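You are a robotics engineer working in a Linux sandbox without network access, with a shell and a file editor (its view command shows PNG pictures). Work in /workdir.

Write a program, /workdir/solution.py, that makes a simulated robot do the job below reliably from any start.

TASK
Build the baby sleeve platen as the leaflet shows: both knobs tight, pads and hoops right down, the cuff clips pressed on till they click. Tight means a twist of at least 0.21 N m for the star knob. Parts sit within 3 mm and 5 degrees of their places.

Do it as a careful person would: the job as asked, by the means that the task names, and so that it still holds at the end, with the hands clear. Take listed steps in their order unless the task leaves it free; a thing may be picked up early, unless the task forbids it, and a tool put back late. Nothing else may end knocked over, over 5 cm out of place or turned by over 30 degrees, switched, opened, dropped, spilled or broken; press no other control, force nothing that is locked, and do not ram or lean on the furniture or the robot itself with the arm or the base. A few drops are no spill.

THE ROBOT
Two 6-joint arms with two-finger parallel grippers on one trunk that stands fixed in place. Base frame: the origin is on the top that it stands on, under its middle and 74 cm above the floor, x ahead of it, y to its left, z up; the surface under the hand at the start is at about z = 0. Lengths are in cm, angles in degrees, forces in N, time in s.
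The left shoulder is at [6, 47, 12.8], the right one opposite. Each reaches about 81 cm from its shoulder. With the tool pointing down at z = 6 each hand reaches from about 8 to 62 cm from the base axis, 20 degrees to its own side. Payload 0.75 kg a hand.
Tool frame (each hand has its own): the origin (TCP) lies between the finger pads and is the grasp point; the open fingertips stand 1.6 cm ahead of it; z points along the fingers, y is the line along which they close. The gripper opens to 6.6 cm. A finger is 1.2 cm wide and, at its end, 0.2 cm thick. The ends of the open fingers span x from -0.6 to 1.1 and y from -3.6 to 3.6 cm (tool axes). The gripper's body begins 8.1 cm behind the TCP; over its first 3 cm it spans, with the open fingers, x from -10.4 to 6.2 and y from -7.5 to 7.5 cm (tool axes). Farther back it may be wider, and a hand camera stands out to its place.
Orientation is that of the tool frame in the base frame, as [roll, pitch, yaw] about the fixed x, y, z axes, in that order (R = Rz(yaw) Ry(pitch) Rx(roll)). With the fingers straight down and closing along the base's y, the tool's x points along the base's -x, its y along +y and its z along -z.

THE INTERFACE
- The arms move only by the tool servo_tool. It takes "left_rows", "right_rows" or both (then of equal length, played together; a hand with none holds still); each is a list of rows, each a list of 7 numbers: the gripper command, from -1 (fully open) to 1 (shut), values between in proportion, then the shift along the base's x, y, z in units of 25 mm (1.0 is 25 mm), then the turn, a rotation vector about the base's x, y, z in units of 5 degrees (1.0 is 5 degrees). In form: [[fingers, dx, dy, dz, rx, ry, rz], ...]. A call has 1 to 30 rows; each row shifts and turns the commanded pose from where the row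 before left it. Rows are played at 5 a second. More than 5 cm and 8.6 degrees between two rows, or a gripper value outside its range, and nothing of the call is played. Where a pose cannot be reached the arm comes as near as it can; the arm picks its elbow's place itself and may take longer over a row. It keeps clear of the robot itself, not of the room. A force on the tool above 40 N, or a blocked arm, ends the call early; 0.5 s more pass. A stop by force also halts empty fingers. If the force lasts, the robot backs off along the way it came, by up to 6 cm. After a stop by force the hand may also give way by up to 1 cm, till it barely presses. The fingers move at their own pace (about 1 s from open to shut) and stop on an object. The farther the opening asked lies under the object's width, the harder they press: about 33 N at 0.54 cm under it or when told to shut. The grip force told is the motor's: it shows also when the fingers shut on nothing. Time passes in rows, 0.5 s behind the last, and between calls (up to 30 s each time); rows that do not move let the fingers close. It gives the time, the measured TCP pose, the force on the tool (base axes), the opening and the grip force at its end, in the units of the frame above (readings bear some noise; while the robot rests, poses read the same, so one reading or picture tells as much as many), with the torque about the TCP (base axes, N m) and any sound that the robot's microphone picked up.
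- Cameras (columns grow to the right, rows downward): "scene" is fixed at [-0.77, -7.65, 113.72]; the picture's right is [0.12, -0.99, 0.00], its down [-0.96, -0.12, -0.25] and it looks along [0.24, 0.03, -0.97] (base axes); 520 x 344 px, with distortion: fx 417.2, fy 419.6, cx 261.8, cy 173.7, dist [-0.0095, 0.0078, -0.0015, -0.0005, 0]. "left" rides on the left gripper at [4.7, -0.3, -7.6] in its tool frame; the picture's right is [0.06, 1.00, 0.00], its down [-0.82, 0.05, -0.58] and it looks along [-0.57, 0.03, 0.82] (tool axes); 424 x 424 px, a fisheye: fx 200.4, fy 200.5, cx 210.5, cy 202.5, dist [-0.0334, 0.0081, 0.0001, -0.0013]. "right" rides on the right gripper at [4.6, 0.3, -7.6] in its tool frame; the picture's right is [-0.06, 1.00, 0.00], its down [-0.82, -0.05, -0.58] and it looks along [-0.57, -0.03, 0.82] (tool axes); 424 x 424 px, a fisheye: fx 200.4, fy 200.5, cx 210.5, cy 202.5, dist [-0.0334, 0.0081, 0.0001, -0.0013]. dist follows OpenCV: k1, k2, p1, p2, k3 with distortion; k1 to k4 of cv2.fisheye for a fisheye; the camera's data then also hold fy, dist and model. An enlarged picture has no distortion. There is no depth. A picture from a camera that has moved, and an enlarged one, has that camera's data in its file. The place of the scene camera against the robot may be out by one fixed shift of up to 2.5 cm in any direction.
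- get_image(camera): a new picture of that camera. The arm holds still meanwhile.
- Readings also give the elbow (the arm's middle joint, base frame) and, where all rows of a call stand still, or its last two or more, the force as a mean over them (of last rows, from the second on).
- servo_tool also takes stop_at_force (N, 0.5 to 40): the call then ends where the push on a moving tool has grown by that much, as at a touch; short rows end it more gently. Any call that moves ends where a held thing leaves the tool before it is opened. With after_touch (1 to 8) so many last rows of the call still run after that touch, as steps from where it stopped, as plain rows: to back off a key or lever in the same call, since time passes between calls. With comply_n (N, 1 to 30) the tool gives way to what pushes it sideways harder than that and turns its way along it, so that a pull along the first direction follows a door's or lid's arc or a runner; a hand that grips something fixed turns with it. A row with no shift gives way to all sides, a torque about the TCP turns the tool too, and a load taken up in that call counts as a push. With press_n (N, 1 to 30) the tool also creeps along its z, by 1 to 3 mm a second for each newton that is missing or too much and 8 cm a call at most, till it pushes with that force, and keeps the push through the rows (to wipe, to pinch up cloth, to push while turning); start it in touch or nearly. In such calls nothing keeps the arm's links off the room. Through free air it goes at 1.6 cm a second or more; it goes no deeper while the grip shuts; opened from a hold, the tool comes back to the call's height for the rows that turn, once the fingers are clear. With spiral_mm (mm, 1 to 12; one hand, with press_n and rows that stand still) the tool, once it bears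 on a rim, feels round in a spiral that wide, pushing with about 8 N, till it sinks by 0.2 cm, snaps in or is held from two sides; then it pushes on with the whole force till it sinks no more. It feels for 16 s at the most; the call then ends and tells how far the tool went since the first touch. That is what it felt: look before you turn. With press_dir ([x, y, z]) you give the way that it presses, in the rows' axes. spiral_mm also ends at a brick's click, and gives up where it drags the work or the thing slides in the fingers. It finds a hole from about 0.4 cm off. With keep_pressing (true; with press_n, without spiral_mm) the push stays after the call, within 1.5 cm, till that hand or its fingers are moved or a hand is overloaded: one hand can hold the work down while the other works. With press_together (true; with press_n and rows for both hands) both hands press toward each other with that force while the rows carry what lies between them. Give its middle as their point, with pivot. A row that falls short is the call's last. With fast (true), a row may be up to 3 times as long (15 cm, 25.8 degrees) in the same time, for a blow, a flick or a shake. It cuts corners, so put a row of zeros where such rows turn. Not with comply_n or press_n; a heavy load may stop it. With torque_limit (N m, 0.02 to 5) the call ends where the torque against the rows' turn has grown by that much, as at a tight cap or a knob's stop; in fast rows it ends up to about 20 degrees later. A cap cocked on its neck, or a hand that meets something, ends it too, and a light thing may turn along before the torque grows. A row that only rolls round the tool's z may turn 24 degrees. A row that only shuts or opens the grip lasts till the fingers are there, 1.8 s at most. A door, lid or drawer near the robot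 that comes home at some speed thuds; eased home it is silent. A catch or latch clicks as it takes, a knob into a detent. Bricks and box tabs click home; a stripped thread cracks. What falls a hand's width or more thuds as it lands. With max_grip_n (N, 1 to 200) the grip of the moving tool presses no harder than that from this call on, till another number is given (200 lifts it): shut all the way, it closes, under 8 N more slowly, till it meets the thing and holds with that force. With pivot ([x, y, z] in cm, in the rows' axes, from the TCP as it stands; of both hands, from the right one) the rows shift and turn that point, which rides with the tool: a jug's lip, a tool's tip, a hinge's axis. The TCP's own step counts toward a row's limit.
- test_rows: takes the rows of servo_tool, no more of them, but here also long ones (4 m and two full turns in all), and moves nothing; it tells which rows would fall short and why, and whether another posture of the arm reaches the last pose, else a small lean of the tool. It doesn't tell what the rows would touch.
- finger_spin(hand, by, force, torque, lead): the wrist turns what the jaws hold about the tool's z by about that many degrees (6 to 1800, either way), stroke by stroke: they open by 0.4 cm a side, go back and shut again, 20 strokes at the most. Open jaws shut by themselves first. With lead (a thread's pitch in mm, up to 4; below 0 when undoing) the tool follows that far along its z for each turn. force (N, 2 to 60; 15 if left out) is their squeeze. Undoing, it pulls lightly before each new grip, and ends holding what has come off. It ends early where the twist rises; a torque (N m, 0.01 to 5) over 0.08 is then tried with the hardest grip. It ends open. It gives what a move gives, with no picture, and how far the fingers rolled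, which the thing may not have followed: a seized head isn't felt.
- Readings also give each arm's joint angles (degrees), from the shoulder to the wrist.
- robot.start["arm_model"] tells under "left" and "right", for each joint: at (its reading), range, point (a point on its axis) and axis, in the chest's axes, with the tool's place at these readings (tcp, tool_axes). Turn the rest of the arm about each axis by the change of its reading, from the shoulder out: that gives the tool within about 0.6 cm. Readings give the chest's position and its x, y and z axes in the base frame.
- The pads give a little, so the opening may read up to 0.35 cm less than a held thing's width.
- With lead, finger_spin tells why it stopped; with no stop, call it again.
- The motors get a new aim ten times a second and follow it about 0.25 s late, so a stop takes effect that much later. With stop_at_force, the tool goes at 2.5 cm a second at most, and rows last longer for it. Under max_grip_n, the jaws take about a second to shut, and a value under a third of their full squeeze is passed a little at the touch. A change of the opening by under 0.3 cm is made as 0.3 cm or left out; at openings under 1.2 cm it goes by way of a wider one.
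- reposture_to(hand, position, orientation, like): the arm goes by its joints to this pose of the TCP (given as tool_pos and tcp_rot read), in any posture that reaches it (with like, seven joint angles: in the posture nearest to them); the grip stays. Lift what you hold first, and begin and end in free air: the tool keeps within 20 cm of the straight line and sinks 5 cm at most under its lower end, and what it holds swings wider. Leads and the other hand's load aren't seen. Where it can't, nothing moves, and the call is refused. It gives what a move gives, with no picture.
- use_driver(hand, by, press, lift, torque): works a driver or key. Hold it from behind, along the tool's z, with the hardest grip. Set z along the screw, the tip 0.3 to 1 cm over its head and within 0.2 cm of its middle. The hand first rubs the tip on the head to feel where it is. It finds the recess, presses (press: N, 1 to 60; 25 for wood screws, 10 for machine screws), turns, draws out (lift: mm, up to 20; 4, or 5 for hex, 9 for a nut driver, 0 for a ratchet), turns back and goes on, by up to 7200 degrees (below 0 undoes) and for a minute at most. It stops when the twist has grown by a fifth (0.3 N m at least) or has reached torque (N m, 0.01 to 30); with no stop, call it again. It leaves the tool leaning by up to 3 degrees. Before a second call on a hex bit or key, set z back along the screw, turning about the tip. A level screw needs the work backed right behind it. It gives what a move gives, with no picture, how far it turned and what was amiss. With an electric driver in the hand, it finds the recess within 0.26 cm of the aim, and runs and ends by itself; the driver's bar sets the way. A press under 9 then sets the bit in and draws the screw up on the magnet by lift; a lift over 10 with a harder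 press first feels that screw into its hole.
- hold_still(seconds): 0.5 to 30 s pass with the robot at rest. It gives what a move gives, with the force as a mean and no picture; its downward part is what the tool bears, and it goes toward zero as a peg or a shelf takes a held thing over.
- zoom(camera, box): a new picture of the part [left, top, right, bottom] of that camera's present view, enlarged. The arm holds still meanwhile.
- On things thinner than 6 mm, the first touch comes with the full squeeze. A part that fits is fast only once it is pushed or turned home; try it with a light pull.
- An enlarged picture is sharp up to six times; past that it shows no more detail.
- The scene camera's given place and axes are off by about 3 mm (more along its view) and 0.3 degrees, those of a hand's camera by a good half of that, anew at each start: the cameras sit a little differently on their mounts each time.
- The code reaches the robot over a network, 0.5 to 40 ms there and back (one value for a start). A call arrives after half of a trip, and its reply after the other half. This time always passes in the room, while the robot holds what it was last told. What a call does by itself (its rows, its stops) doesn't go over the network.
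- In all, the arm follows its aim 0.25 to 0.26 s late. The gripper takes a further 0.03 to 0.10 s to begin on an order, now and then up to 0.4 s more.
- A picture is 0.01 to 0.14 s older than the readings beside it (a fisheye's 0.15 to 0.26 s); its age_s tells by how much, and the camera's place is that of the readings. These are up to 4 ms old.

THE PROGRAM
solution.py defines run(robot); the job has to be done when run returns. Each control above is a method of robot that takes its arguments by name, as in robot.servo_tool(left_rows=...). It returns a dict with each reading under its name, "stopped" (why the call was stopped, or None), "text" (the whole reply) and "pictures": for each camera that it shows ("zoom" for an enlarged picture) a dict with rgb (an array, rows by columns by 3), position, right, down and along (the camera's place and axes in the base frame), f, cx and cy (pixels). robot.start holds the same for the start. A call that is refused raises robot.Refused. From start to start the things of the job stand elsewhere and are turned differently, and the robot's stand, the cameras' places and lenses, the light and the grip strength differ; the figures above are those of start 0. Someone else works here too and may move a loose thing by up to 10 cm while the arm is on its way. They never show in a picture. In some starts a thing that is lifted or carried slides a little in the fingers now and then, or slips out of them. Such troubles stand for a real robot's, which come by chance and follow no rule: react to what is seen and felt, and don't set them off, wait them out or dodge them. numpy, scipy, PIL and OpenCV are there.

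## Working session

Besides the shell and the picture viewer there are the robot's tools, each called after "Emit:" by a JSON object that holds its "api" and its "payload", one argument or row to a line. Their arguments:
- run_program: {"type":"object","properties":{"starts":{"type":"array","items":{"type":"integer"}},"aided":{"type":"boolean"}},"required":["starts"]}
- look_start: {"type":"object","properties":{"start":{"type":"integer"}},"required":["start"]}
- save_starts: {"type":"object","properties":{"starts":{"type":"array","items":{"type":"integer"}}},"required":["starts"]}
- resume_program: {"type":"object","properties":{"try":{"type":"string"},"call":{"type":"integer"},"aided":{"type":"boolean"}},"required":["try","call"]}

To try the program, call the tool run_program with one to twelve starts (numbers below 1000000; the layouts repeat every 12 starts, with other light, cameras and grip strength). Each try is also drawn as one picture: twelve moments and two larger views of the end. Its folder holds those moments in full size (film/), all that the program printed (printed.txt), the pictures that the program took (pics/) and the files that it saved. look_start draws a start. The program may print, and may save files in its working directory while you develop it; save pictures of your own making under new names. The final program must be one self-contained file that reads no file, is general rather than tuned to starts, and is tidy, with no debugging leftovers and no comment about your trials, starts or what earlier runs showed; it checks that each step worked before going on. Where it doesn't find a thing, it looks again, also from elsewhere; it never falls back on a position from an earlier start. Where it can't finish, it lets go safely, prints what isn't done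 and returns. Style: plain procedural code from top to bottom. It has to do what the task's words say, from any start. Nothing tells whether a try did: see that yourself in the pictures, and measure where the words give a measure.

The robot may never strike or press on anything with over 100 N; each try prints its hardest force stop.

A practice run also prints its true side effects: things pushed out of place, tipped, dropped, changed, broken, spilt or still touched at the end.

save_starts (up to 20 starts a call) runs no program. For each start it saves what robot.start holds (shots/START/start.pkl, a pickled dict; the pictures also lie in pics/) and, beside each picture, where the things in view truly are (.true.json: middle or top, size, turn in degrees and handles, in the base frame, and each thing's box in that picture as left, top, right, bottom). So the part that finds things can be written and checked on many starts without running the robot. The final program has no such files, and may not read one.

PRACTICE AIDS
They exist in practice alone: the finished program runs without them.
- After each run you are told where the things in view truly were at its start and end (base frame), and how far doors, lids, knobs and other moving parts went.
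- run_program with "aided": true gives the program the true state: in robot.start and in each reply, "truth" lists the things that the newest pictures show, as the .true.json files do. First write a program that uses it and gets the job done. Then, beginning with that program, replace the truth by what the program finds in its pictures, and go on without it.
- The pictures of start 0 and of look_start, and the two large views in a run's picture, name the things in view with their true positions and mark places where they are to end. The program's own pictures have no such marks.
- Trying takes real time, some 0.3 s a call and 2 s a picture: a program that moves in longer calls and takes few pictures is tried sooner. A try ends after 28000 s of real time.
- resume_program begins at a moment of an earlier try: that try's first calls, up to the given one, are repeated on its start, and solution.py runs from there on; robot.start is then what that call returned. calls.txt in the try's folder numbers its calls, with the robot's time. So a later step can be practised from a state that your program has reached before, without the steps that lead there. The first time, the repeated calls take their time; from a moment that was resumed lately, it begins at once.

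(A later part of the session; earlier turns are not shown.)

Emit:
{"api": "run_program", "payload": {
  "starts": [120,121,122,123,124,125,126,127,128,129,130,131]
}}

```text
start 120: the program ran to its end; ended at 2669 s after 1765 calls; force stops 0; side effects: none; picture: runs/064_start120/film.png
truly, at the start (base frame, cm): platen base middle [20.5, -1.9, 3.2], turned 94.0 degrees; bed riser middle [28.1, 26.2, 1.5], turned -87.0 degrees; sleeve bed middle [18.5, 25.5, 0.8], turned -81.0 degrees; bed pad middle [44.2, 3.2, 0.5], turned -171.0 degrees; small hoop middle [44.4, 30.7, 0.7], turned 171.0 degrees; bed riser middle [1.6, -26.8, 1.5], turned -70.0 degrees; sleeve bed middle [23.1, -33.6, 0.8], turned -85.0 degrees; bed pad middle [34.9, -15.5, 0.5], turned -100.0 degrees; small hoop middle [38.7, -35.5, 0.7], turned 175.0 degrees; bridge bar middle [42.7, -18.2, 0.5], turned -180.0 degrees; cuff clip middle [34.6, 42.1, 0.8], turned -172.0 degrees; star knob middle [46.5, 46.5, 1.2], turned -146.0 degrees; cuff clip middle [38.8, -48.4, 0.8], turned -112.0 degrees; star knob middle [44.9, -48.5, 1.2], turned -3.0 degrees; folded teal shirt middle [36.2, 89.7, 6.5], turned -90.0 degrees
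truly, at the end (base frame, cm): platen base middle [28.7, -3.3, 3.2], turned 81.0 degrees; bed riser middle [33.1, -3.8, 2.5], turned 81.0 degrees; sleeve bed middle [23.6, -6.0, 4.8], turned 81.0 degrees; bed pad middle [23.0, -10.4, 5.7], turned 81.0 degrees; small hoop middle [23.0, -10.4, 5.1], turned 81.0 degrees; sleeve bed middle [32.6, -7.4, 4.8], turned 81.0 degrees; bed pad middle [31.9, -11.7, 5.7], turned -99.0 degrees; small hoop middle [31.9, -11.7, 5.1], turned -99.0 degrees; bridge bar middle [29.8, 4.8, 4.9], turned 81.0 degrees; cuff clip middle [33.8, 0.4, 5.8], turned 82.0 degrees; star knob middle [25.4, 5.5, 6.5], turned -167.0 degrees; cuff clip middle [24.8, 1.8, 5.8], turned 81.0 degrees; star knob middle [34.3, 4.1, 6.5], turned -15.0 degrees
Trying again: the riser lies another way round

start 121: the program ran to its end; ended at 2939 s after 1905 calls; force stops 0; side effects: none; picture: runs/064_start121/film.png
truly, at the start (base frame, cm): platen base middle [20.4, 7.0, 3.2], turned 40.0 degrees; bed riser middle [30.4, 33.6, 1.5], turned -103.0 degrees; sleeve bed middle [11.1, 29.4, 0.8], turned 175.0 degrees; bed pad middle [39.2, 15.0, 0.5], turned -90.0 degrees; small hoop middle [43.1, 33.4, 0.7], turned -129.0 degrees; bed riser middle [28.2, -17.7, 1.5], turned -66.0 degrees; sleeve bed middle [11.4, -26.4, 0.8], turned 122.0 degrees; bed pad middle [37.0, -3.4, 0.5], turned -91.0 degrees; small hoop middle [41.3, -23.0, 0.7], turned 93.0 degrees; bridge bar middle [45.5, 0.8, 0.5], turned 163.0 degrees; cuff clip middle [21.4, 50.2, 0.8], turned 50.0 degrees; star knob middle [42.4, 47.5, 1.2], turned -125.0 degrees; cuff clip middle [28.1, -34.9, 0.8], turned 79.0 degrees; star knob middle [49.5, -36.8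, 1.2], turned -111.0 degrees; leaflet middle [63.1, 10.3, 13.3], turned -90.0 degrees
truly, at the end (base frame, cm): platen base middle [23.9, 11.2, 3.2], turned 30.0 degrees; bed riser middle [22.0, 15.2, 2.5], turned 30.0 degrees; sleeve bed middle [18.8, 13.5, 4.8], turned 31.0 degrees; bed pad middle [19.5, 3.6, 5.7], turned 30.0 degrees; small hoop middle [15.1, 11.2, 5.1], turned 31.0 degrees; bed riser middle [26.4, 7.6, 2.5], turned 30.0 degrees; sleeve bed middle [23.3, 5.8, 4.8], turned 30.0 degrees; bed pad middle [15.0, 11.2, 5.7], turned -149.0 degrees; small hoop middle [19.5, 3.6, 5.1], turned 30.0 degrees; bridge bar middle [31.1, 15.4, 4.9], turned 29.0 degrees; cuff clip middle [25.6, 17.5, 5.8], turned -151.0 degrees; star knob middle [28.8, 19.3, 6.6], turned 26.0 degrees; cuff clip middle [30.1, 9.7, 5.8], turned -151.0 degrees; star knob middle [33.3, 11.5, 6.6], turned 176.0 degrees
Trying again: the base won't slide
Trying again: stopped in row 13 (left hand): the held thing left the tool; the commanded pose is now the measured one
Trying again: stopped in row 7 (right hand): the held thing left the tool; the commanded pose is now the measured one

start 122: the program ran to its end; ended at 2836 s after 1785 calls; force stops 0; side effects: none; picture: runs/064_start122/film.png
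truly, at the start (base frame, cm): platen base middle [23.8, -4.0, 3.2], turned -88.0 degrees; bed riser middle [28.8, 20.1, 1.5], turned -87.0 degrees; sleeve bed middle [15.2, 24.6, 0.8], turned 57.0 degrees; bed pad middle [37.2, 1.1, 0.5], turned -92.0 degrees; small hoop middle [46.9, 16.3, 0.7], turned -86.0 degrees; bed riser middle [4.2, -25.4, 1.5], turned -106.0 degrees; sleeve bed middle [22.7, -34.1, 0.8], turned -102.0 degrees; bed pad middle [42.9, -21.4, 0.5], turned -125.0 degrees; small hoop middle [52.2, -38.2, 0.7], turned -166.0 degrees; bridge bar middle [43.8, -2.4, 0.5], turned 4.0 degrees; cuff clip middle [33.2, 39.0, 1.4], turned -116.0 degrees; star knob middle [43.5, 35.5, 1.2], turned 16.0 degrees; cuff clip middle [34.4, -42.0, 0.8], turned 95.0 degrees; star knob middle [40.8, -55.0, 1.2], turned 36.0 degrees
truly, at the end (base frame, cm): platen base middle [23.8, -4.0, 3.2], turned -88.0 degrees; bed riser middle [19.4, -4.5, 2.5], turned -88.0 degrees; sleeve bed middle [28.0, -0.5, 4.8], turned -87.0 degrees; bed pad middle [19.0, 3.6, 5.7], turned -88.0 degrees; small hoop middle [19.0, 3.6, 5.1], turned -88.0 degrees; bed riser middle [28.2, -4.0, 2.5], turned -88.0 degrees; sleeve bed middle [19.2, -0.8, 4.8], turned -88.0 degrees; bed pad middle [27.8, 3.9, 5.7], turned -87.0 degrees; small hoop middle [27.9, 4.0, 5.1], turned 92.0 degrees; bridge bar middle [24.1, -12.2, 4.9], turned 92.0 degrees; cuff clip middle [28.4, -8.3, 5.8], turned 92.0 degrees; star knob middle [28.6, -12.1, 6.6], turned -15.0 degrees; cuff clip middle [19.5, -8.7, 5.8], turned 92.0 degrees; star knob middle [19.6, -12.4, 6.5], turned -96.0 degrees
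Trying again: out of reach
Trying again: can't make out the seat of the clip

start 123: the program ran to its end; ended at 2041 s after 1069 calls; force stops 0; side effects: none; picture: runs/064_start123/film.png
truly, at the start (base frame, cm): platen base middle [23.4, 2.1, 3.2], turned -7.0 degrees; bed riser middle [31.5, 22.1, 1.5], turned -91.0 degrees; sleeve bed middle [17.5, 29.7, 0.8], turned -103.0 degrees; bed pad middle [41.4, 2.3, 0.5], turned -67.0 degrees; small hoop middle [40.2, 28.1, 0.7], turned -99.0 degrees; bed riser middle [27.5, -27.9, 1.5], turned -82.0 degrees; sleeve bed middle [7.8, -22.2, 0.8], turned 109.0 degrees; bed pad middle [51.6, -11.4, 0.5], turned 92.0 degrees; small hoop middle [43.3, -26.3, 0.7], turned -12.0 degrees; bridge bar middle [49.1, 5.1, 0.5], turned 173.0 degrees; cuff clip middle [29.0, 40.4, 0.8], turned 53.0 degrees; star knob middle [33.4, 47.1, 1.2], turned -167.0 degrees; cuff clip middle [21.7, -46.4, 0.8], turned 156.0 degrees; star knob middle [41.4, -37.4, 1.2], turned 0.0 degrees; leaflet middle [65.7, -7.2, 13.3], turned -92.0 degrees
truly, at the end (base frame, cm): platen base middle [23.4, 2.1, 3.2], turned -7.0 degrees; bed riser middle [24.2, 6.6, 2.5], turned -7.0 degrees; sleeve bed middle [17.5, 29.7, 0.8], turned -103.0 degrees; bed pad middle [41.4, 2.3, 0.5], turned -67.0 degrees; small hoop middle [40.2, 28.1, 0.7], turned -99.0 degrees; bed riser middle [21.3, 1.8, 2.4], turned -173.0 degrees; sleeve bed middle [7.8, -22.2, 0.8], turned 109.0 degrees; bed pad middle [49.8, -11.6, 0.5], turned 91.0 degrees; small hoop middle [43.3, -26.3, 0.7], turned -12.0 degrees; bridge bar middle [49.1, 5.1, 0.5], turned 173.0 degrees; cuff clip middle [29.0, 40.4, 0.8], turned 53.0 degrees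; star knob middle [33.4, 47.1, 1.2], turned -167.0 degrees; cuff clip middle [21.7, -46.4, 0.8], turned 156.0 degrees; star knob middle [41.4, -37.4, 1.2], turned 0.0 degrees
Trying again: the riser slipped out of the fingers
Trying again: stopped in row 4 (right hand): the held thing left the tool; the commanded pose is now the measured one
Trying again: can't find a way to go on with the riser
Trying again: can't find a way to go on with the riser
Trying again: can't find a way to go on with the riser
Trying again: can't find a way to go on with the riser
Trying again: can't find a way to go on with the riser
Trying again: can't find a way to go on with the riser
Not done: 1 of the risers, not built in or not seen to be home
Not done: 2 of the beds, not built in or not seen to be home
Not done: 1 of the bars, not built in or not seen to be home
Not done: 2 of the knobs, not built in or not seen to be home
Not done: 2 of the pads, not built in or not seen to be home
Not done: 2 of the hoops, not built in or not seen to be home
Not done: 2 of the clips, not built in or not seen to be home

start 124: the program ran to its end; ended at 2690 s after 1829 calls; force stops 0; side effects: none; picture: runs/064_start124/film.png
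truly, at the start (base frame, cm): platen base middle [23.4, 5.0, 3.2], turned -86.0 degrees; bed riser middle [46.5, 32.6, 1.5], turned -106.0 degrees; sleeve bed middle [3.3, 22.7, 0.8], turned 114.0 degrees; bed pad middle [48.6, 12.5, 0.5], turned -97.0 degrees; small hoop middle [29.4, 34.6, 0.7], turned -102.0 degrees; bed riser middle [29.2, -22.9, 1.5], turned -85.0 degrees; sleeve bed middle [9.3, -28.1, 0.8], turned -52.0 degrees; bed pad middle [45.6, -15.2, 0.5], turned 86.0 degrees; small hoop middle [36.1, -20.9, 0.7], turned -91.0 degrees; bridge bar middle [38.5, 16.5, 0.5], turned -178.0 degrees; cuff clip middle [25.2, 48.1, 0.8], turned 64.0 degrees; star knob middle [41.7, 46.6, 1.2], turned 174.0 degrees; cuff clip middle [25.2, -41.6, 0.8], turned 157.0 degrees; star knob middle [60.3, -28.0, 1.2], turned -18.0 degrees; leaflet middle [65.1, 3.5, 13.3], turned -92.0 degrees
truly, at the end (base frame, cm): platen base middle [23.6, 4.9, 3.2], turned -87.0 degrees; bed riser middle [19.2, 4.4, 2.5], turned -87.0 degrees; sleeve bed middle [28.0, 8.4, 4.8], turned -87.0 degrees; bed pad middle [18.6, 12.4, 5.7], turned -87.0 degrees; small hoop middle [18.6, 12.3, 5.1], turned -86.0 degrees; bed riser middle [28.0, 5.0, 2.5], turned -87.0 degrees; sleeve bed middle [18.8, 8.0, 4.8], turned -87.0 degrees; bed pad middle [27.7, 12.8, 5.7], turned 93.0 degrees; small hoop middle [27.7, 12.8, 5.1], turned -87.0 degrees; bridge bar middle [24.0, -3.3, 4.9], turned 93.0 degrees; cuff clip middle [28.4, 0.5, 5.8], turned 93.0 degrees; star knob middle [28.6, -3.1, 6.5], turned 177.0 degrees; cuff clip middle [19.3, 0.1, 5.8], turned -87.0 degrees; star knob middle [19.6, -3.6, 6.5], turned 169.0 degrees

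start 125: the program ran to its end; ended at 2714 s after 1772 calls; force stops 0; side effects: none; picture: runs/064_start125/film.png
truly, at the start (base frame, cm): platen base middle [25.5, 1.7, 3.2], turned -90.0 degrees; bed riser middle [30.7, 29.5, 1.5], turned -100.0 degrees; sleeve bed middle [12.8, 26.9, 0.8], turned 57.0 degrees; bed pad middle [36.5, 8.6, 0.5], turned -89.0 degrees; small hoop middle [49.6, 29.8, 0.7], turned 84.0 degrees; bed riser middle [29.6, -20.3, 1.5], turned -96.0 degrees; sleeve bed middle [20.0, -24.3, 0.8], turned -92.0 degrees; bed pad middle [45.2, -7.7, 0.5], turned 55.0 degrees; small hoop middle [45.2, -26.1, 0.7], turned 179.0 degrees; bridge bar middle [45.6, 8.9, 0.5], turned -29.0 degrees; cuff clip middle [23.2, 50.2, 0.8], turned -135.0 degrees; star knob middle [33.2, 43.9, 1.2], turned -3.0 degrees; cuff clip middle [30.7, -34.4, 0.8], turned 153.0 degrees; star knob middle [39.1, -39.4, 1.2], turned 10.0 degrees; leaflet middle [65.8, -4.2, 13.3], turned -92.0 degrees
truly, at the end (base frame, cm): platen base middle [25.5, 1.7, 3.2], turned -90.0 degrees; bed riser middle [21.0, 1.5, 2.5], turned -90.0 degrees; sleeve bed middle [21.0, 5.2, 4.8], turned -90.0 degrees; bed pad middle [30.1, 9.5, 5.7], turned 90.0 degrees; small hoop middle [21.0, 9.5, 5.1], turned 90.0 degrees; bed riser middle [30.0, 1.5, 2.5], turned -90.0 degrees; sleeve bed middle [30.0, 5.1, 4.8], turned -90.0 degrees; bed pad middle [21.0, 9.6, 5.7], turned 90.0 degrees; small hoop middle [30.0, 9.5, 5.1], turned -90.0 degrees; bridge bar middle [25.5, -6.5, 4.9], turned -90.0 degrees; cuff clip middle [20.9, -2.7, 5.8], turned 90.0 degrees; star knob middle [20.9, -6.5, 6.5], turned 172.0 degrees; cuff clip middle [30.0, -2.8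, 5.8], turned -90.0 degrees; star knob middle [29.9, -6.6, 6.5], turned 172.0 degrees
Trying again: the pad is not where it was
Trying again: stopped in row 6 (right hand): the held thing left the tool; the commanded pose is now the measured one
Trying again: the riser lies another way round
Trying again: stopped in row 4 (right hand): the held thing left the tool; the commanded pose is now the measured one

start 126: the program ran to its end; ended at 3493 s after 1854 calls; force stops 0; side effects: none; picture: runs/064_start126/film.png
truly, at the start (base frame, cm): platen base middle [21.4, -6.2, 3.2], turned 2.0 degrees; bed riser middle [22.7, 9.1, 1.5], turned -152.0 degrees; sleeve bed middle [10.6, 29.5, 0.8], turned 156.0 degrees; bed pad middle [39.4, 7.9, 0.5], turned -84.0 degrees; small hoop middle [45.7, 25.1, 0.7], turned 170.0 degrees; bed riser middle [29.8, -26.8, 1.5], turned -90.0 degrees; sleeve bed middle [12.2, -29.9, 0.8], turned 175.0 degrees; bed pad middle [45.4, -17.4, 0.5], turned 7.0 degrees; small hoop middle [39.2, -32.5, 0.7], turned 68.0 degrees; bridge bar middle [41.5, -8.9, 0.5], turned -117.0 degrees; cuff clip middle [32.2, 43.6, 0.8], turned 17.0 degrees; star knob middle [32.6, 32.1, 1.2], turned -65.0 degrees; cuff clip middle [28.2, -40.5, 0.8], turned -71.0 degrees; star knob middle [35.4, -45.5, 1.2], turned 59.0 degrees; leaflet middle [64.5, -11.9, 13.3], turned -88.0 degrees
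truly, at the end (base frame, cm): platen base middle [24.0, -10.2, 3.2], turned 6.0 degrees; bed riser middle [23.8, -5.8, 2.5], turned 6.0 degrees; sleeve bed middle [20.1, -6.1, 4.8], turned 6.0 degrees; bed pad middle [39.3, 7.9, 0.5], turned -85.0 degrees; small hoop middle [45.7, 25.1, 0.7], turned 170.0 degrees; bed riser middle [24.6, -14.7, 2.5], turned 6.0 degrees; sleeve bed middle [21.0, -15.0, 4.8], turned 6.0 degrees; bed pad middle [47.9, -34.3, 0.5], turned 60.0 degrees; small hoop middle [39.2, -32.5, 0.7], turned 68.0 degrees; bridge bar middle [32.3, -9.4, 4.9], turned -174.0 degrees; cuff clip middle [32.2, 43.6, 0.8], turned 17.0 degrees; star knob middle [38.4, 9.2, 2.1], turned -21.0 degrees; cuff clip middle [28.2, -40.5, 0.8], turned -71.0 degrees; star knob middle [32.6, -13.8, 6.5], turned -5.0 degrees
Trying again: the base won't slide
Trying again: the knob is not where it was
Trying again: stopped in row 6 (left hand): the held thing left the tool; the commanded pose is now the measured one
Trying again: stopped in row 11 (left hand): the held thing left the tool; the commanded pose is now the measured one
Trying again: can't find a way to go on with the knob
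Trying again: can't find a way to go on with the knob
Trying again: can't find a way to go on with the knob
Trying again: can't find a way to go on with the knob
Trying again: can't find a way to go on with the knob
Trying again: can't find a way to go on with the knob
Not done: 1 of the bars, not built in or not seen to be home
Not done: 1 of the knobs, not built in or not seen to be home
Not done: 2 of the pads, not built in or not seen to be home
Not done: 2 of the hoops, not built in or not seen to be home
Not done: 2 of the clips, not built in or not seen to be home

start 127: the program ran to its end; ended at 2810 s after 1945 calls; force stops 0; side effects: none; picture: runs/064_start127/film.png
truly, at the start (base frame, cm): platen base middle [19.6, 2.0, 3.2], turned 122.0 degrees; bed riser middle [7.0, 26.5, 1.5], turned 112.0 degrees; sleeve bed middle [22.9, 31.8, 0.8], turned -93.0 degrees; bed pad middle [42.9, 14.0, 0.5], turned -87.0 degrees; small hoop middle [38.7, 33.7, 0.7], turned -146.0 degrees; bed riser middle [44.5, -25.6, 1.5], turned -83.0 degrees; sleeve bed middle [13.5, -27.3, 0.8], turned -51.0 degrees; bed pad middle [36.1, -5.4, 0.5], turned -90.0 degrees; small hoop middle [33.3, -23.3, 0.7], turned -91.0 degrees; bridge bar middle [44.6, -7.4, 0.5], turned -22.0 degrees; cuff clip middle [47.2, 51.3, 0.8], turned -61.0 degrees; star knob middle [34.4, 49.3, 1.2], turned -142.0 degrees; cuff clip middle [27.8, -41.4, 0.8], turned 177.0 degrees; star knob middle [46.1, -41.4, 1.2], turned 158.0 degrees; leaflet middle [60.7, 1.9, 13.3], turned -90.0 degrees
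truly, at the end (base frame, cm): platen base middle [27.1, 5.9, 3.2], turned 112.0 degrees; bed riser middle [31.3, 7.8, 2.5], turned 112.0 degrees; sleeve bed middle [24.2, 1.1, 4.8], turned 112.0 degrees; bed pad middle [34.1, 0.3, 5.7], turned 112.0 degrees; small hoop middle [34.2, 0.3, 5.1], turned -68.0 degrees; sleeve bed middle [32.5, 4.4, 4.8], turned 112.0 degrees; bed pad middle [25.9, -3.0, 5.7], turned -68.0 degrees; small hoop middle [25.9, -3.0, 5.1], turned -68.0 degrees; bridge bar middle [24.1, 13.5, 4.9], turned -68.0 degrees; cuff clip middle [21.3, 8.4, 5.8], turned -68.0 degrees; star knob middle [19.9, 11.9, 6.5], turned 156.0 degrees; cuff clip middle [29.6, 11.8, 5.8], turned 112.0 degrees; star knob middle [28.3, 15.2, 6.5], turned -120.0 degrees
Trying again: the base won't slide
Trying again: stopped in row 3 (left hand): the force on the tool changed by as much as was asked; the commanded pose now lies on the row's line, as far along as the tool got
Trying again: stopped in row 3 (left hand): the force on the tool changed by as much as was asked; the commanded pose now lies on the row's line, as far along as the tool got
Trying again: stopped in row 4 (left hand): the force on the tool changed by as much as was asked; the commanded pose now lies on the row's line, as far along as the tool got
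Trying again: the hand can't get to the clip
Trying again: the hand can't get to the clip
Trying again: the hand can't get to the clip

start 128: the program ran to its end; ended at 2698 s after 1738 calls; force stops 0; side effects: none; picture: runs/064_start128/film.png
truly, at the start (base frame, cm): platen base middle [25.5, 3.8, 3.2], turned -87.0 degrees; bed riser middle [48.1, 22.3, 1.5], turned -82.0 degrees; sleeve bed middle [8.2, 28.6, 0.8], turned -130.0 degrees; bed pad middle [28.3, 26.4, 0.5], turned -98.0 degrees; small hoop middle [38.7, 33.1, 0.7], turned -94.0 degrees; bed riser middle [27.5, -20.5, 1.5], turned -63.0 degrees; sleeve bed middle [11.6, -23.9, 0.8], turned 116.0 degrees; bed pad middle [38.0, -1.8, 0.5], turned -90.0 degrees; small hoop middle [55.4, -24.6, 0.7], turned -54.0 degrees; bridge bar middle [44.8, 3.9, 0.5], turned 20.0 degrees; cuff clip middle [27.7, 39.8, 0.8], turned -53.0 degrees; star knob middle [57.6, 35.9, 1.2], turned 55.0 degrees; cuff clip middle [35.4, -41.3, 0.8], turned -43.0 degrees; star knob middle [27.3, -42.1, 1.2], turned 5.0 degrees; leaflet middle [63.2, 7.0, 13.3], turned -87.0 degrees
truly, at the end (base frame, cm): platen base middle [25.4, 3.8, 3.2], turned -88.0 degrees; bed riser middle [20.9, 3.4, 2.5], turned -88.0 degrees; sleeve bed middle [20.8, 7.0, 4.8], turned -88.0 degrees; bed pad middle [29.4, 11.7, 5.7], turned -87.0 degrees; small hoop middle [20.6, 11.4, 5.1], turned -88.0 degrees; bed riser middle [30.0, 3.8, 2.5], turned -87.0 degrees; sleeve bed middle [29.7, 7.3, 4.8], turned -87.0 degrees; bed pad middle [20.6, 11.5, 5.7], turned -88.0 degrees; small hoop middle [29.5, 11.6, 5.1], turned 93.0 degrees; bridge bar middle [25.7, -4.4, 4.9], turned -88.0 degrees; cuff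 clip middle [30.1, -0.6, 5.8], turned 93.0 degrees; star knob middle [21.3, -4.6, 6.5], turned 112.0 degrees; cuff clip middle [21.1, -0.9, 5.8], turned -88.0 degrees; star knob middle [30.3, -4.2, 6.5], turned -174.0 degrees
Trying again: the riser lies another way round
Trying again: the riser is not where it was
Trying again: the hand can't get to the bed
Trying again: the clip is not where it was

start 129: the program ran to its end; ended at 2604 s after 1741 calls; force stops 0; side effects: none; picture: runs/064_start129/film.png
truly, at the start (base frame, cm): platen base middle [24.5, -0.1, 3.2], turned -86.0 degrees; bed riser middle [9.3, 5.1, 1.5], turned -92.0 degrees; sleeve bed middle [8.3, 29.1, 0.8], turned 19.0 degrees; bed pad middle [37.2, 9.2, 0.5], turned -85.0 degrees; small hoop middle [44.4, 19.4, 0.7], turned 92.0 degrees; bed riser middle [25.5, -28.8, 1.5], turned -78.0 degrees; sleeve bed middle [6.7, -21.9, 0.8], turned -107.0 degrees; bed pad middle [45.2, -12.1, 0.5], turned 6.0 degrees; small hoop middle [39.9, -28.2, 0.7], turned -111.0 degrees; bridge bar middle [45.1, -5.5, 0.5], turned 78.0 degrees; cuff clip middle [34.7, 23.7, 0.8], turned 42.0 degrees; star knob middle [25.3, 35.6, 1.2], turned 129.0 degrees; cuff clip middle [26.9, -46.7, 0.8], turned -32.0 degrees; star knob middle [46.0, -50.2, 1.2], turned -47.0 degrees; leaflet middle [65.5, -1.7, 13.3], turned -93.0 degrees
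truly, at the end (base frame, cm): platen base middle [24.4, -0.1, 3.2], turned -87.0 degrees; bed riser middle [19.9, -0.6, 2.5], turned -87.0 degrees; sleeve bed middle [19.8, 2.9, 4.8], turned -87.0 degrees; bed pad middle [28.5, 7.8, 5.7], turned -87.0 degrees; small hoop middle [19.5, 7.3, 5.1], turned 93.0 degrees; bed riser middle [29.0, -0.1, 2.5], turned -87.0 degrees; sleeve bed middle [28.7, 3.5, 4.8], turned -87.0 degrees; bed pad middle [19.6, 7.4, 5.7], turned 93.0 degrees; small hoop middle [28.5, 7.8, 5.1], turned -87.0 degrees; bridge bar middle [24.9, -8.3, 4.9], turned 93.0 degrees; cuff clip middle [20.2, -5.0, 5.8], turned 93.0 degrees; star knob middle [20.4, -8.6, 6.5], turned -28.0 degrees; cuff clip middle [29.2, -4.4, 5.8], turned 93.0 degrees; star knob middle [29.4, -8.1, 6.5], turned -116.0 degrees
Trying again: stopped in row 5 (left hand): the held thing left the tool; the commanded pose is now the measured one

start 130: the program ran to its end; ended at 2625 s after 1741 calls; force stops 0; side effects: none; picture: runs/064_start130/film.png
truly, at the start (base frame, cm): platen base middle [26.2, -1.1, 3.2], turned -94.0 degrees; bed riser middle [9.1, 18.9, 1.5], turned 88.0 degrees; sleeve bed middle [23.6, 29.4, 0.8], turned -92.0 degrees; bed pad middle [45.5, 9.4, 0.5], turned 120.0 degrees; small hoop middle [51.0, 31.0, 0.7], turned 107.0 degrees; bed riser middle [18.9, -25.0, 1.5], turned -71.0 degrees; sleeve bed middle [3.7, -22.8, 0.8], turned 75.0 degrees; bed pad middle [38.0, -11.8, 0.5], turned -90.0 degrees; small hoop middle [45.6, -35.1, 0.7], turned -122.0 degrees; bridge bar middle [43.0, -17.3, 0.5], turned -5.0 degrees; cuff clip middle [34.9, 36.9, 0.8], turned 172.0 degrees; star knob middle [37.1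, 27.2, 1.2], turned -173.0 degrees; cuff clip middle [39.1, -52.3, 0.8], turned -38.0 degrees; star knob middle [22.4, -42.1, 1.2], turned 179.0 degrees; leaflet middle [64.9, -5.1, 13.3], turned -89.0 degrees
truly, at the end (base frame, cm): platen base middle [26.2, -1.2, 3.2], turned -94.0 degrees; bed riser middle [30.7, -1.8, 2.5], turned -94.0 degrees; sleeve bed middle [21.9, 2.4, 4.8], turned -94.0 degrees; bed pad middle [22.2, 6.8, 5.7], turned -94.0 degrees; small hoop middle [22.2, 6.8, 5.1], turned 86.0 degrees; bed riser middle [21.7, -1.2, 2.5], turned -94.0 degrees; sleeve bed middle [31.0, 1.9, 4.8], turned -94.0 degrees; bed pad middle [31.3, 6.3, 5.7], turned -94.0 degrees; small hoop middle [31.3, 6.3, 5.1], turned -94.0 degrees; bridge bar middle [25.7, -9.4, 4.9], turned -95.0 degrees; cuff clip middle [21.4, -5.4, 5.8], turned 87.0 degrees; star knob middle [30.1, -9.7, 6.5], turned -28.0 degrees; cuff clip middle [30.4, -6.0, 5.8], turned -94.0 degrees; star knob middle [21.2, -9.1, 6.6], turned -23.0 degrees
Trying again: the hand can't get to the bed

start 131: the program ran to its end; ended at 2735 s after 1840 calls; force stops 0; side effects: none; picture: runs/064_start131/film.png
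truly, at the start (base frame, cm): platen base middle [17.3, 3.1, 3.2], turned 108.0 degrees; bed riser middle [29.7, 29.1, 1.5], turned -84.0 degrees; sleeve bed middle [20.4, 31.9, 0.8], turned -99.0 degrees; bed pad middle [32.0, 2.2, 0.5], turned -86.0 degrees; small hoop middle [42.5, 29.8, 0.7], turned -145.0 degrees; bed riser middle [45.4, -15.2, 1.5], turned -76.0 degrees; sleeve bed middle [50.3, -41.1, 0.8], turned -97.0 degrees; bed pad middle [38.0, -6.8, 0.5], turned -90.0 degrees; small hoop middle [31.0, -24.7, 0.7], turned -88.0 degrees; bridge bar middle [46.7, 4.8, 0.5], turned -141.0 degrees; cuff clip middle [42.8, 46.8, 0.8], turned -92.0 degrees; star knob middle [31.5, 42.9, 1.2], turned 140.0 degrees; cuff clip middle [14.1, -36.0, 0.8], turned 34.0 degrees; star knob middle [37.5, -49.8, 1.2], turned 32.0 degrees; leaflet middle [65.7, 4.9, 13.3], turned -89.0 degrees
truly, at the end (base frame, cm): platen base middle [27.4, 2.0, 3.2], turned 111.0 degrees; bed riser middle [31.4, 3.8, 2.5], turned 111.0 degrees; sleeve bed middle [32.7, 0.6, 4.8], turned 112.0 degrees; bed pad middle [26.0, -6.8, 5.7], turned -68.0 degrees; small hoop middle [34.4, -3.5, 5.1], turned 112.0 degrees; bed riser middle [23.1, 0.7, 2.5], turned 112.0 degrees; sleeve bed middle [24.4, -2.7, 4.8], turned 112.0 degrees; bed pad middle [34.4, -3.4, 5.7], turned 112.0 degrees; small hoop middle [26.0, -6.8, 5.1], turned -68.0 degrees; bridge bar middle [24.3, 9.8, 4.9], turned 111.0 degrees; cuff clip middle [29.8, 8.0, 5.8], turned -69.0 degrees; star knob middle [28.5, 11.4, 6.5], turned 163.0 degrees; cuff clip middle [21.5, 4.7, 5.8], turned -68.0 degrees; star knob middle [20.1, 8.1, 6.5], turned 88.0 degrees
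Trying again: the bed is not where it was
Trying again: the hand can't get to the base
```

View /workdir/runs/064_start123/film.png

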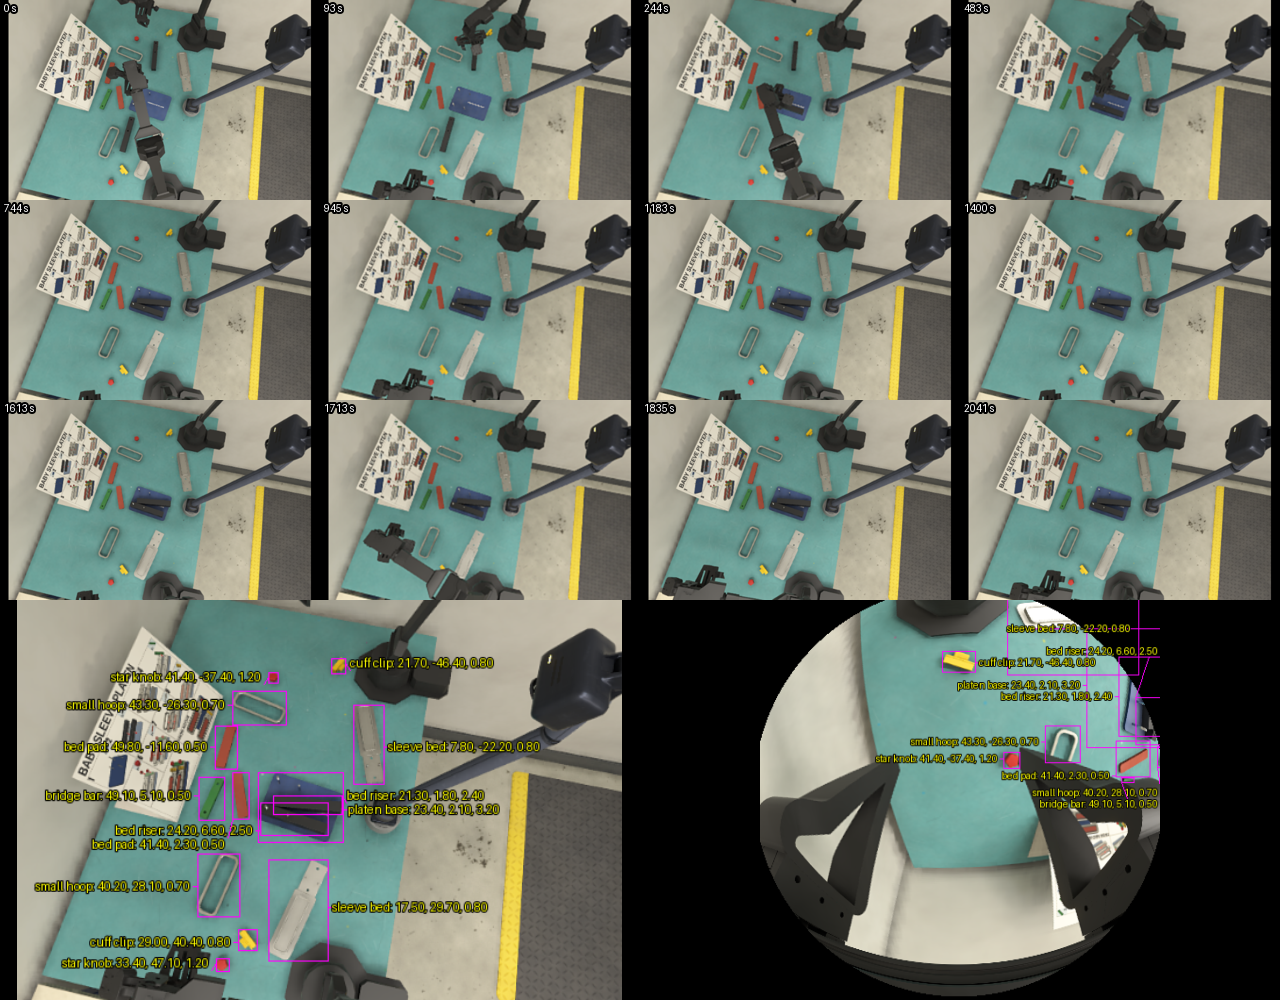

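View /workdir/runs/064_start126/film.png

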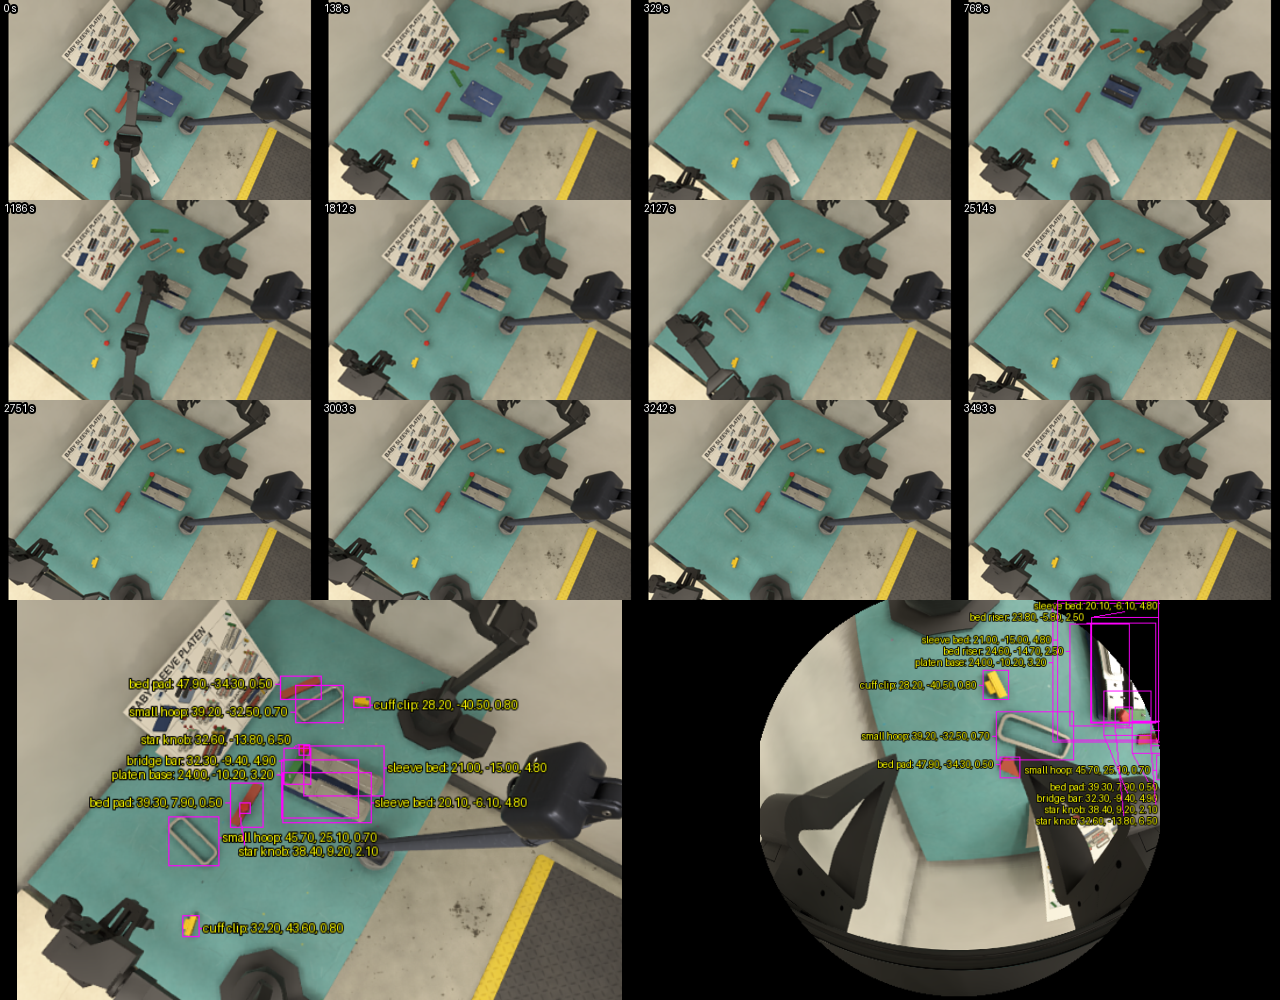

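```bash
cd /workdir; ls runs/064_start123 runs/064_start123/pics | head -20; ls runs/064_start123/pics | wc -l; ls runs/064_start126/pics | wc -l; grep -n "left the tool\|stop" runs/064_start123/calls.txt | head; grep -n "left the tool\|stop" runs/064_start126/calls.txt | head -20; sed -n 1,6p runs/064_start126/calls.txt; cat dev/opt.py | head -30
```

```text
runs/064_start123:
calls.txt
film
film.png
pics
printed.txt
solution.py

runs/064_start123/pics:
000_left.json
000_left.png
000_right.json
000_right.png
000_scene.json
000_scene.png
004_scene.json
004_scene.png
005_zoom.json
005_zoom.png
006_zoom.json
1082
1472
1 4.0 s servo_tool
2 6.1 s servo_tool
3 6.1 s get_image
4 6.2 s zoom
5 6.2 s zoom
6 6.2 s zoom
PATIENCE = 10
```

```bash
cd /workdir && cat runs/064_start123/pics/$(ls runs/064_start123/pics | grep "_left.json" | tail -1); echo; ls runs/064_start123/pics | grep "png" | sort -n | grep -v "zoom" | tail -22 | tr '\n' ' '; echo; ls runs/064_start126/pics | grep "png" | sort -n | grep -v zoom | tail -18 | tr '\n' ' '; sed -n 1,75p src/20_vision.py; grep -n "colour=\|'red'\|'dark'\|'black'" src/10_shapes.py | head -20
```

```text
{"position": [28.58, -0.86, 28.32], "right": [0.0256, -0.9994, 0.0253], "down": [-0.8017, -0.0054, 0.5977], "along": [-0.5972, -0.0356, -0.8013], "f": 200.4, "cx": 210.5, "cy": 202.5, "fy": 200.5, "dist": [-0.0334, 0.0081, 0.0001, -0.0013], "model": "fisheye", "age_s": 0.172}
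1000_right.png 1004_left.png 1008_right.png 1014_left.png 1019_left.png 1024_scene.png 1039_scene.png 1054_scene.png 1070_left.png 1074_right.png 1078_left.png 1082_right.png 1086_left.png 1090_right.png 1094_left.png 1099_right.png 1103_left.png 1107_right.png 1111_left.png 1115_right.png 1120_left.png 1126_left.png 
1818_right.png 1822_scene.png 1836_scene.png 1850_scene.png 1864_left.png 1868_right.png 1872_left.png 1876_right.png 1880_left.png 1884_right.png 1888_left.png 1892_right.png 1896_left.png 1900_right.png 1905_left.png 1909_right.png 1913_right.png 1917_right.png # ---------------------------------------------------------------- pictures

def project(pic, points):
    d = points - pic['position']
    x, y, z = d @ pic['right'], d @ pic['down'], d @ pic['along']
    k = pic.get('dist')
    if pic.get('model') == 'fisheye':
        r = np.hypot(x, y) + 1e-9
        t = np.arctan2(r, z)
        scale = t * (1 + k[0] * t ** 2 + k[1] * t ** 4 + k[2] * t ** 6 + k[3] * t ** 8) / r
        x, y = x * scale, y * scale
    else:
        z = np.maximum(z, 1e-3)
        x, y = x / z, y / z
        if k is not None:
            r2 = np.minimum(x * x + y * y, 2.0)
            scale = 1 + k[0] * r2 + k[1] * r2 ** 2 + k[4] * r2 ** 3
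            x, y = (x * scale + 2 * k[2] * x * y + k[3] * (r2 + 2 * x * x),
                    y * scale + 2 * k[3] * x * y + k[2] * (r2 + 2 * y * y))
    return np.stack([pic['cx'] + pic['f'] * x, pic['cy'] + pic.get('fy', pic['f']) * y], -1) - 0.5


def in_view(pic, uv, margin=2.0):
    height, width = pic['rgb'].shape[:2]
    u, v = uv[..., 0], uv[..., 1]
    seen = (u > margin) & (u < width - 1 - margin) & (v > margin) & (v < height - 1 - margin)
    if pic.get('model') == 'fisheye':
        seen &= np.hypot(u - pic['cx'], v - pic['cy']) < 0.495 * width - margin
    return seen


def hidden(eye, points, solids):
    """Which points lie behind one of the solids, seen from the eye."""
    if not len(solids) or not len(points):
        return np.zeros(len(points), bool)
    normals = solids[..., :3].reshape(-1, 3)
    room = (solids[..., 3].ravel() - normals @ eye)[None]
    rate = (points - eye) @ normals.T
    rate[np.abs(rate) < 1e-9] = 1e-9
    at = room / rate
    shape = (len(points),) + solids.shape[:2]
    enter = np.where(rate < 0, at, -9.0).reshape(shape).max(2)
    leave = np.where(rate > 0, at, 9.0).reshape(shape).min(2)
    return (np.maximum(enter, 0) < np.minimum(leave, 1)).any(1)


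def table_colour(rgb):
    """Median colour of the teal top in a picture, or None."""
    f = rgb.reshape(-1, 3)[::7].astype(np.float32) + 1
    r, g, b = f.T
    teal = (g > 1.25 * r) & (b > 1.15 * r) & (b < 1.2 * g) & (b > 0.8 * g) & (g > 50)
    return np.median(f[teal], 0) if teal.sum() > 150 else None


def ramp(value, zero, one):
    return np.clip((value - zero) / (one - zero), 0, 1)


def likeness(rgb, colour):
    """How much white-balanced pixels look like the named colour, 0 to 1."""
    logs = np.log(np.maximum(rgb, 0) + 4)
    a, b = logs[..., 0] - logs[..., 1], logs[..., 2] - logs[..., 1]
    if colour == 'blue':
        return ramp(b, 0.12, 0.28) * ramp(a, 0.2, 0.0)
    if colour == 'red':
        return ramp(a, 0.25, 0.55) * ramp(b, -0.9, -0.6)
    if colour == 'green':
        return ramp(b, -0.18, -0.38) * ramp(a, -0.15, -0.3)
    if colour == 'yellow':
        return ramp(b, -0.45, -0.85) * ramp(a, -0.3, -0.12) * ramp(a, 0.6, 0.4)
    if colour == 'any':
        return 1 - likeness(rgb, 'teal')
    if colour == 'teal':
        return ramp(a, -0.2, -0.33) * ramp(np.abs(b), 0.28, 0.15)
    neutral = ramp(a, -0.32, -0.15) * ramp(a, 0.4, 0.22) * ramp(np.abs(b), 0.36, 0.22)
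86:    return dict(colour=colour, edges=np.vstack(edges), boxes=np.array(boxes, float), symmetry=symmetry, sheen=sheen,
153:    'riser': shape('black', [prism(oblong(-9.5, 9.5, 1.4), 0, RISER), circle(8.0, 0, RISER, 0.37),
158:    'pad': shape('red', [loop(oblong(-7, 7, 1.49, 0.56), 0.9, FACE)], [(-7, 7, -1.5, 1.5, 0, 0.9)], symmetry=2),
159:    'knob': shape('red', [loop(star(1.225), 2.3, DETAIL), loop(star(1.395), 2.08, OUTLINE, bevel=0.8),
176:    'fingers': shape('black', [finger_edges(1), finger_edges(-1)], [(0, 0.1, 0, 0.1, -40, -39)]),
```

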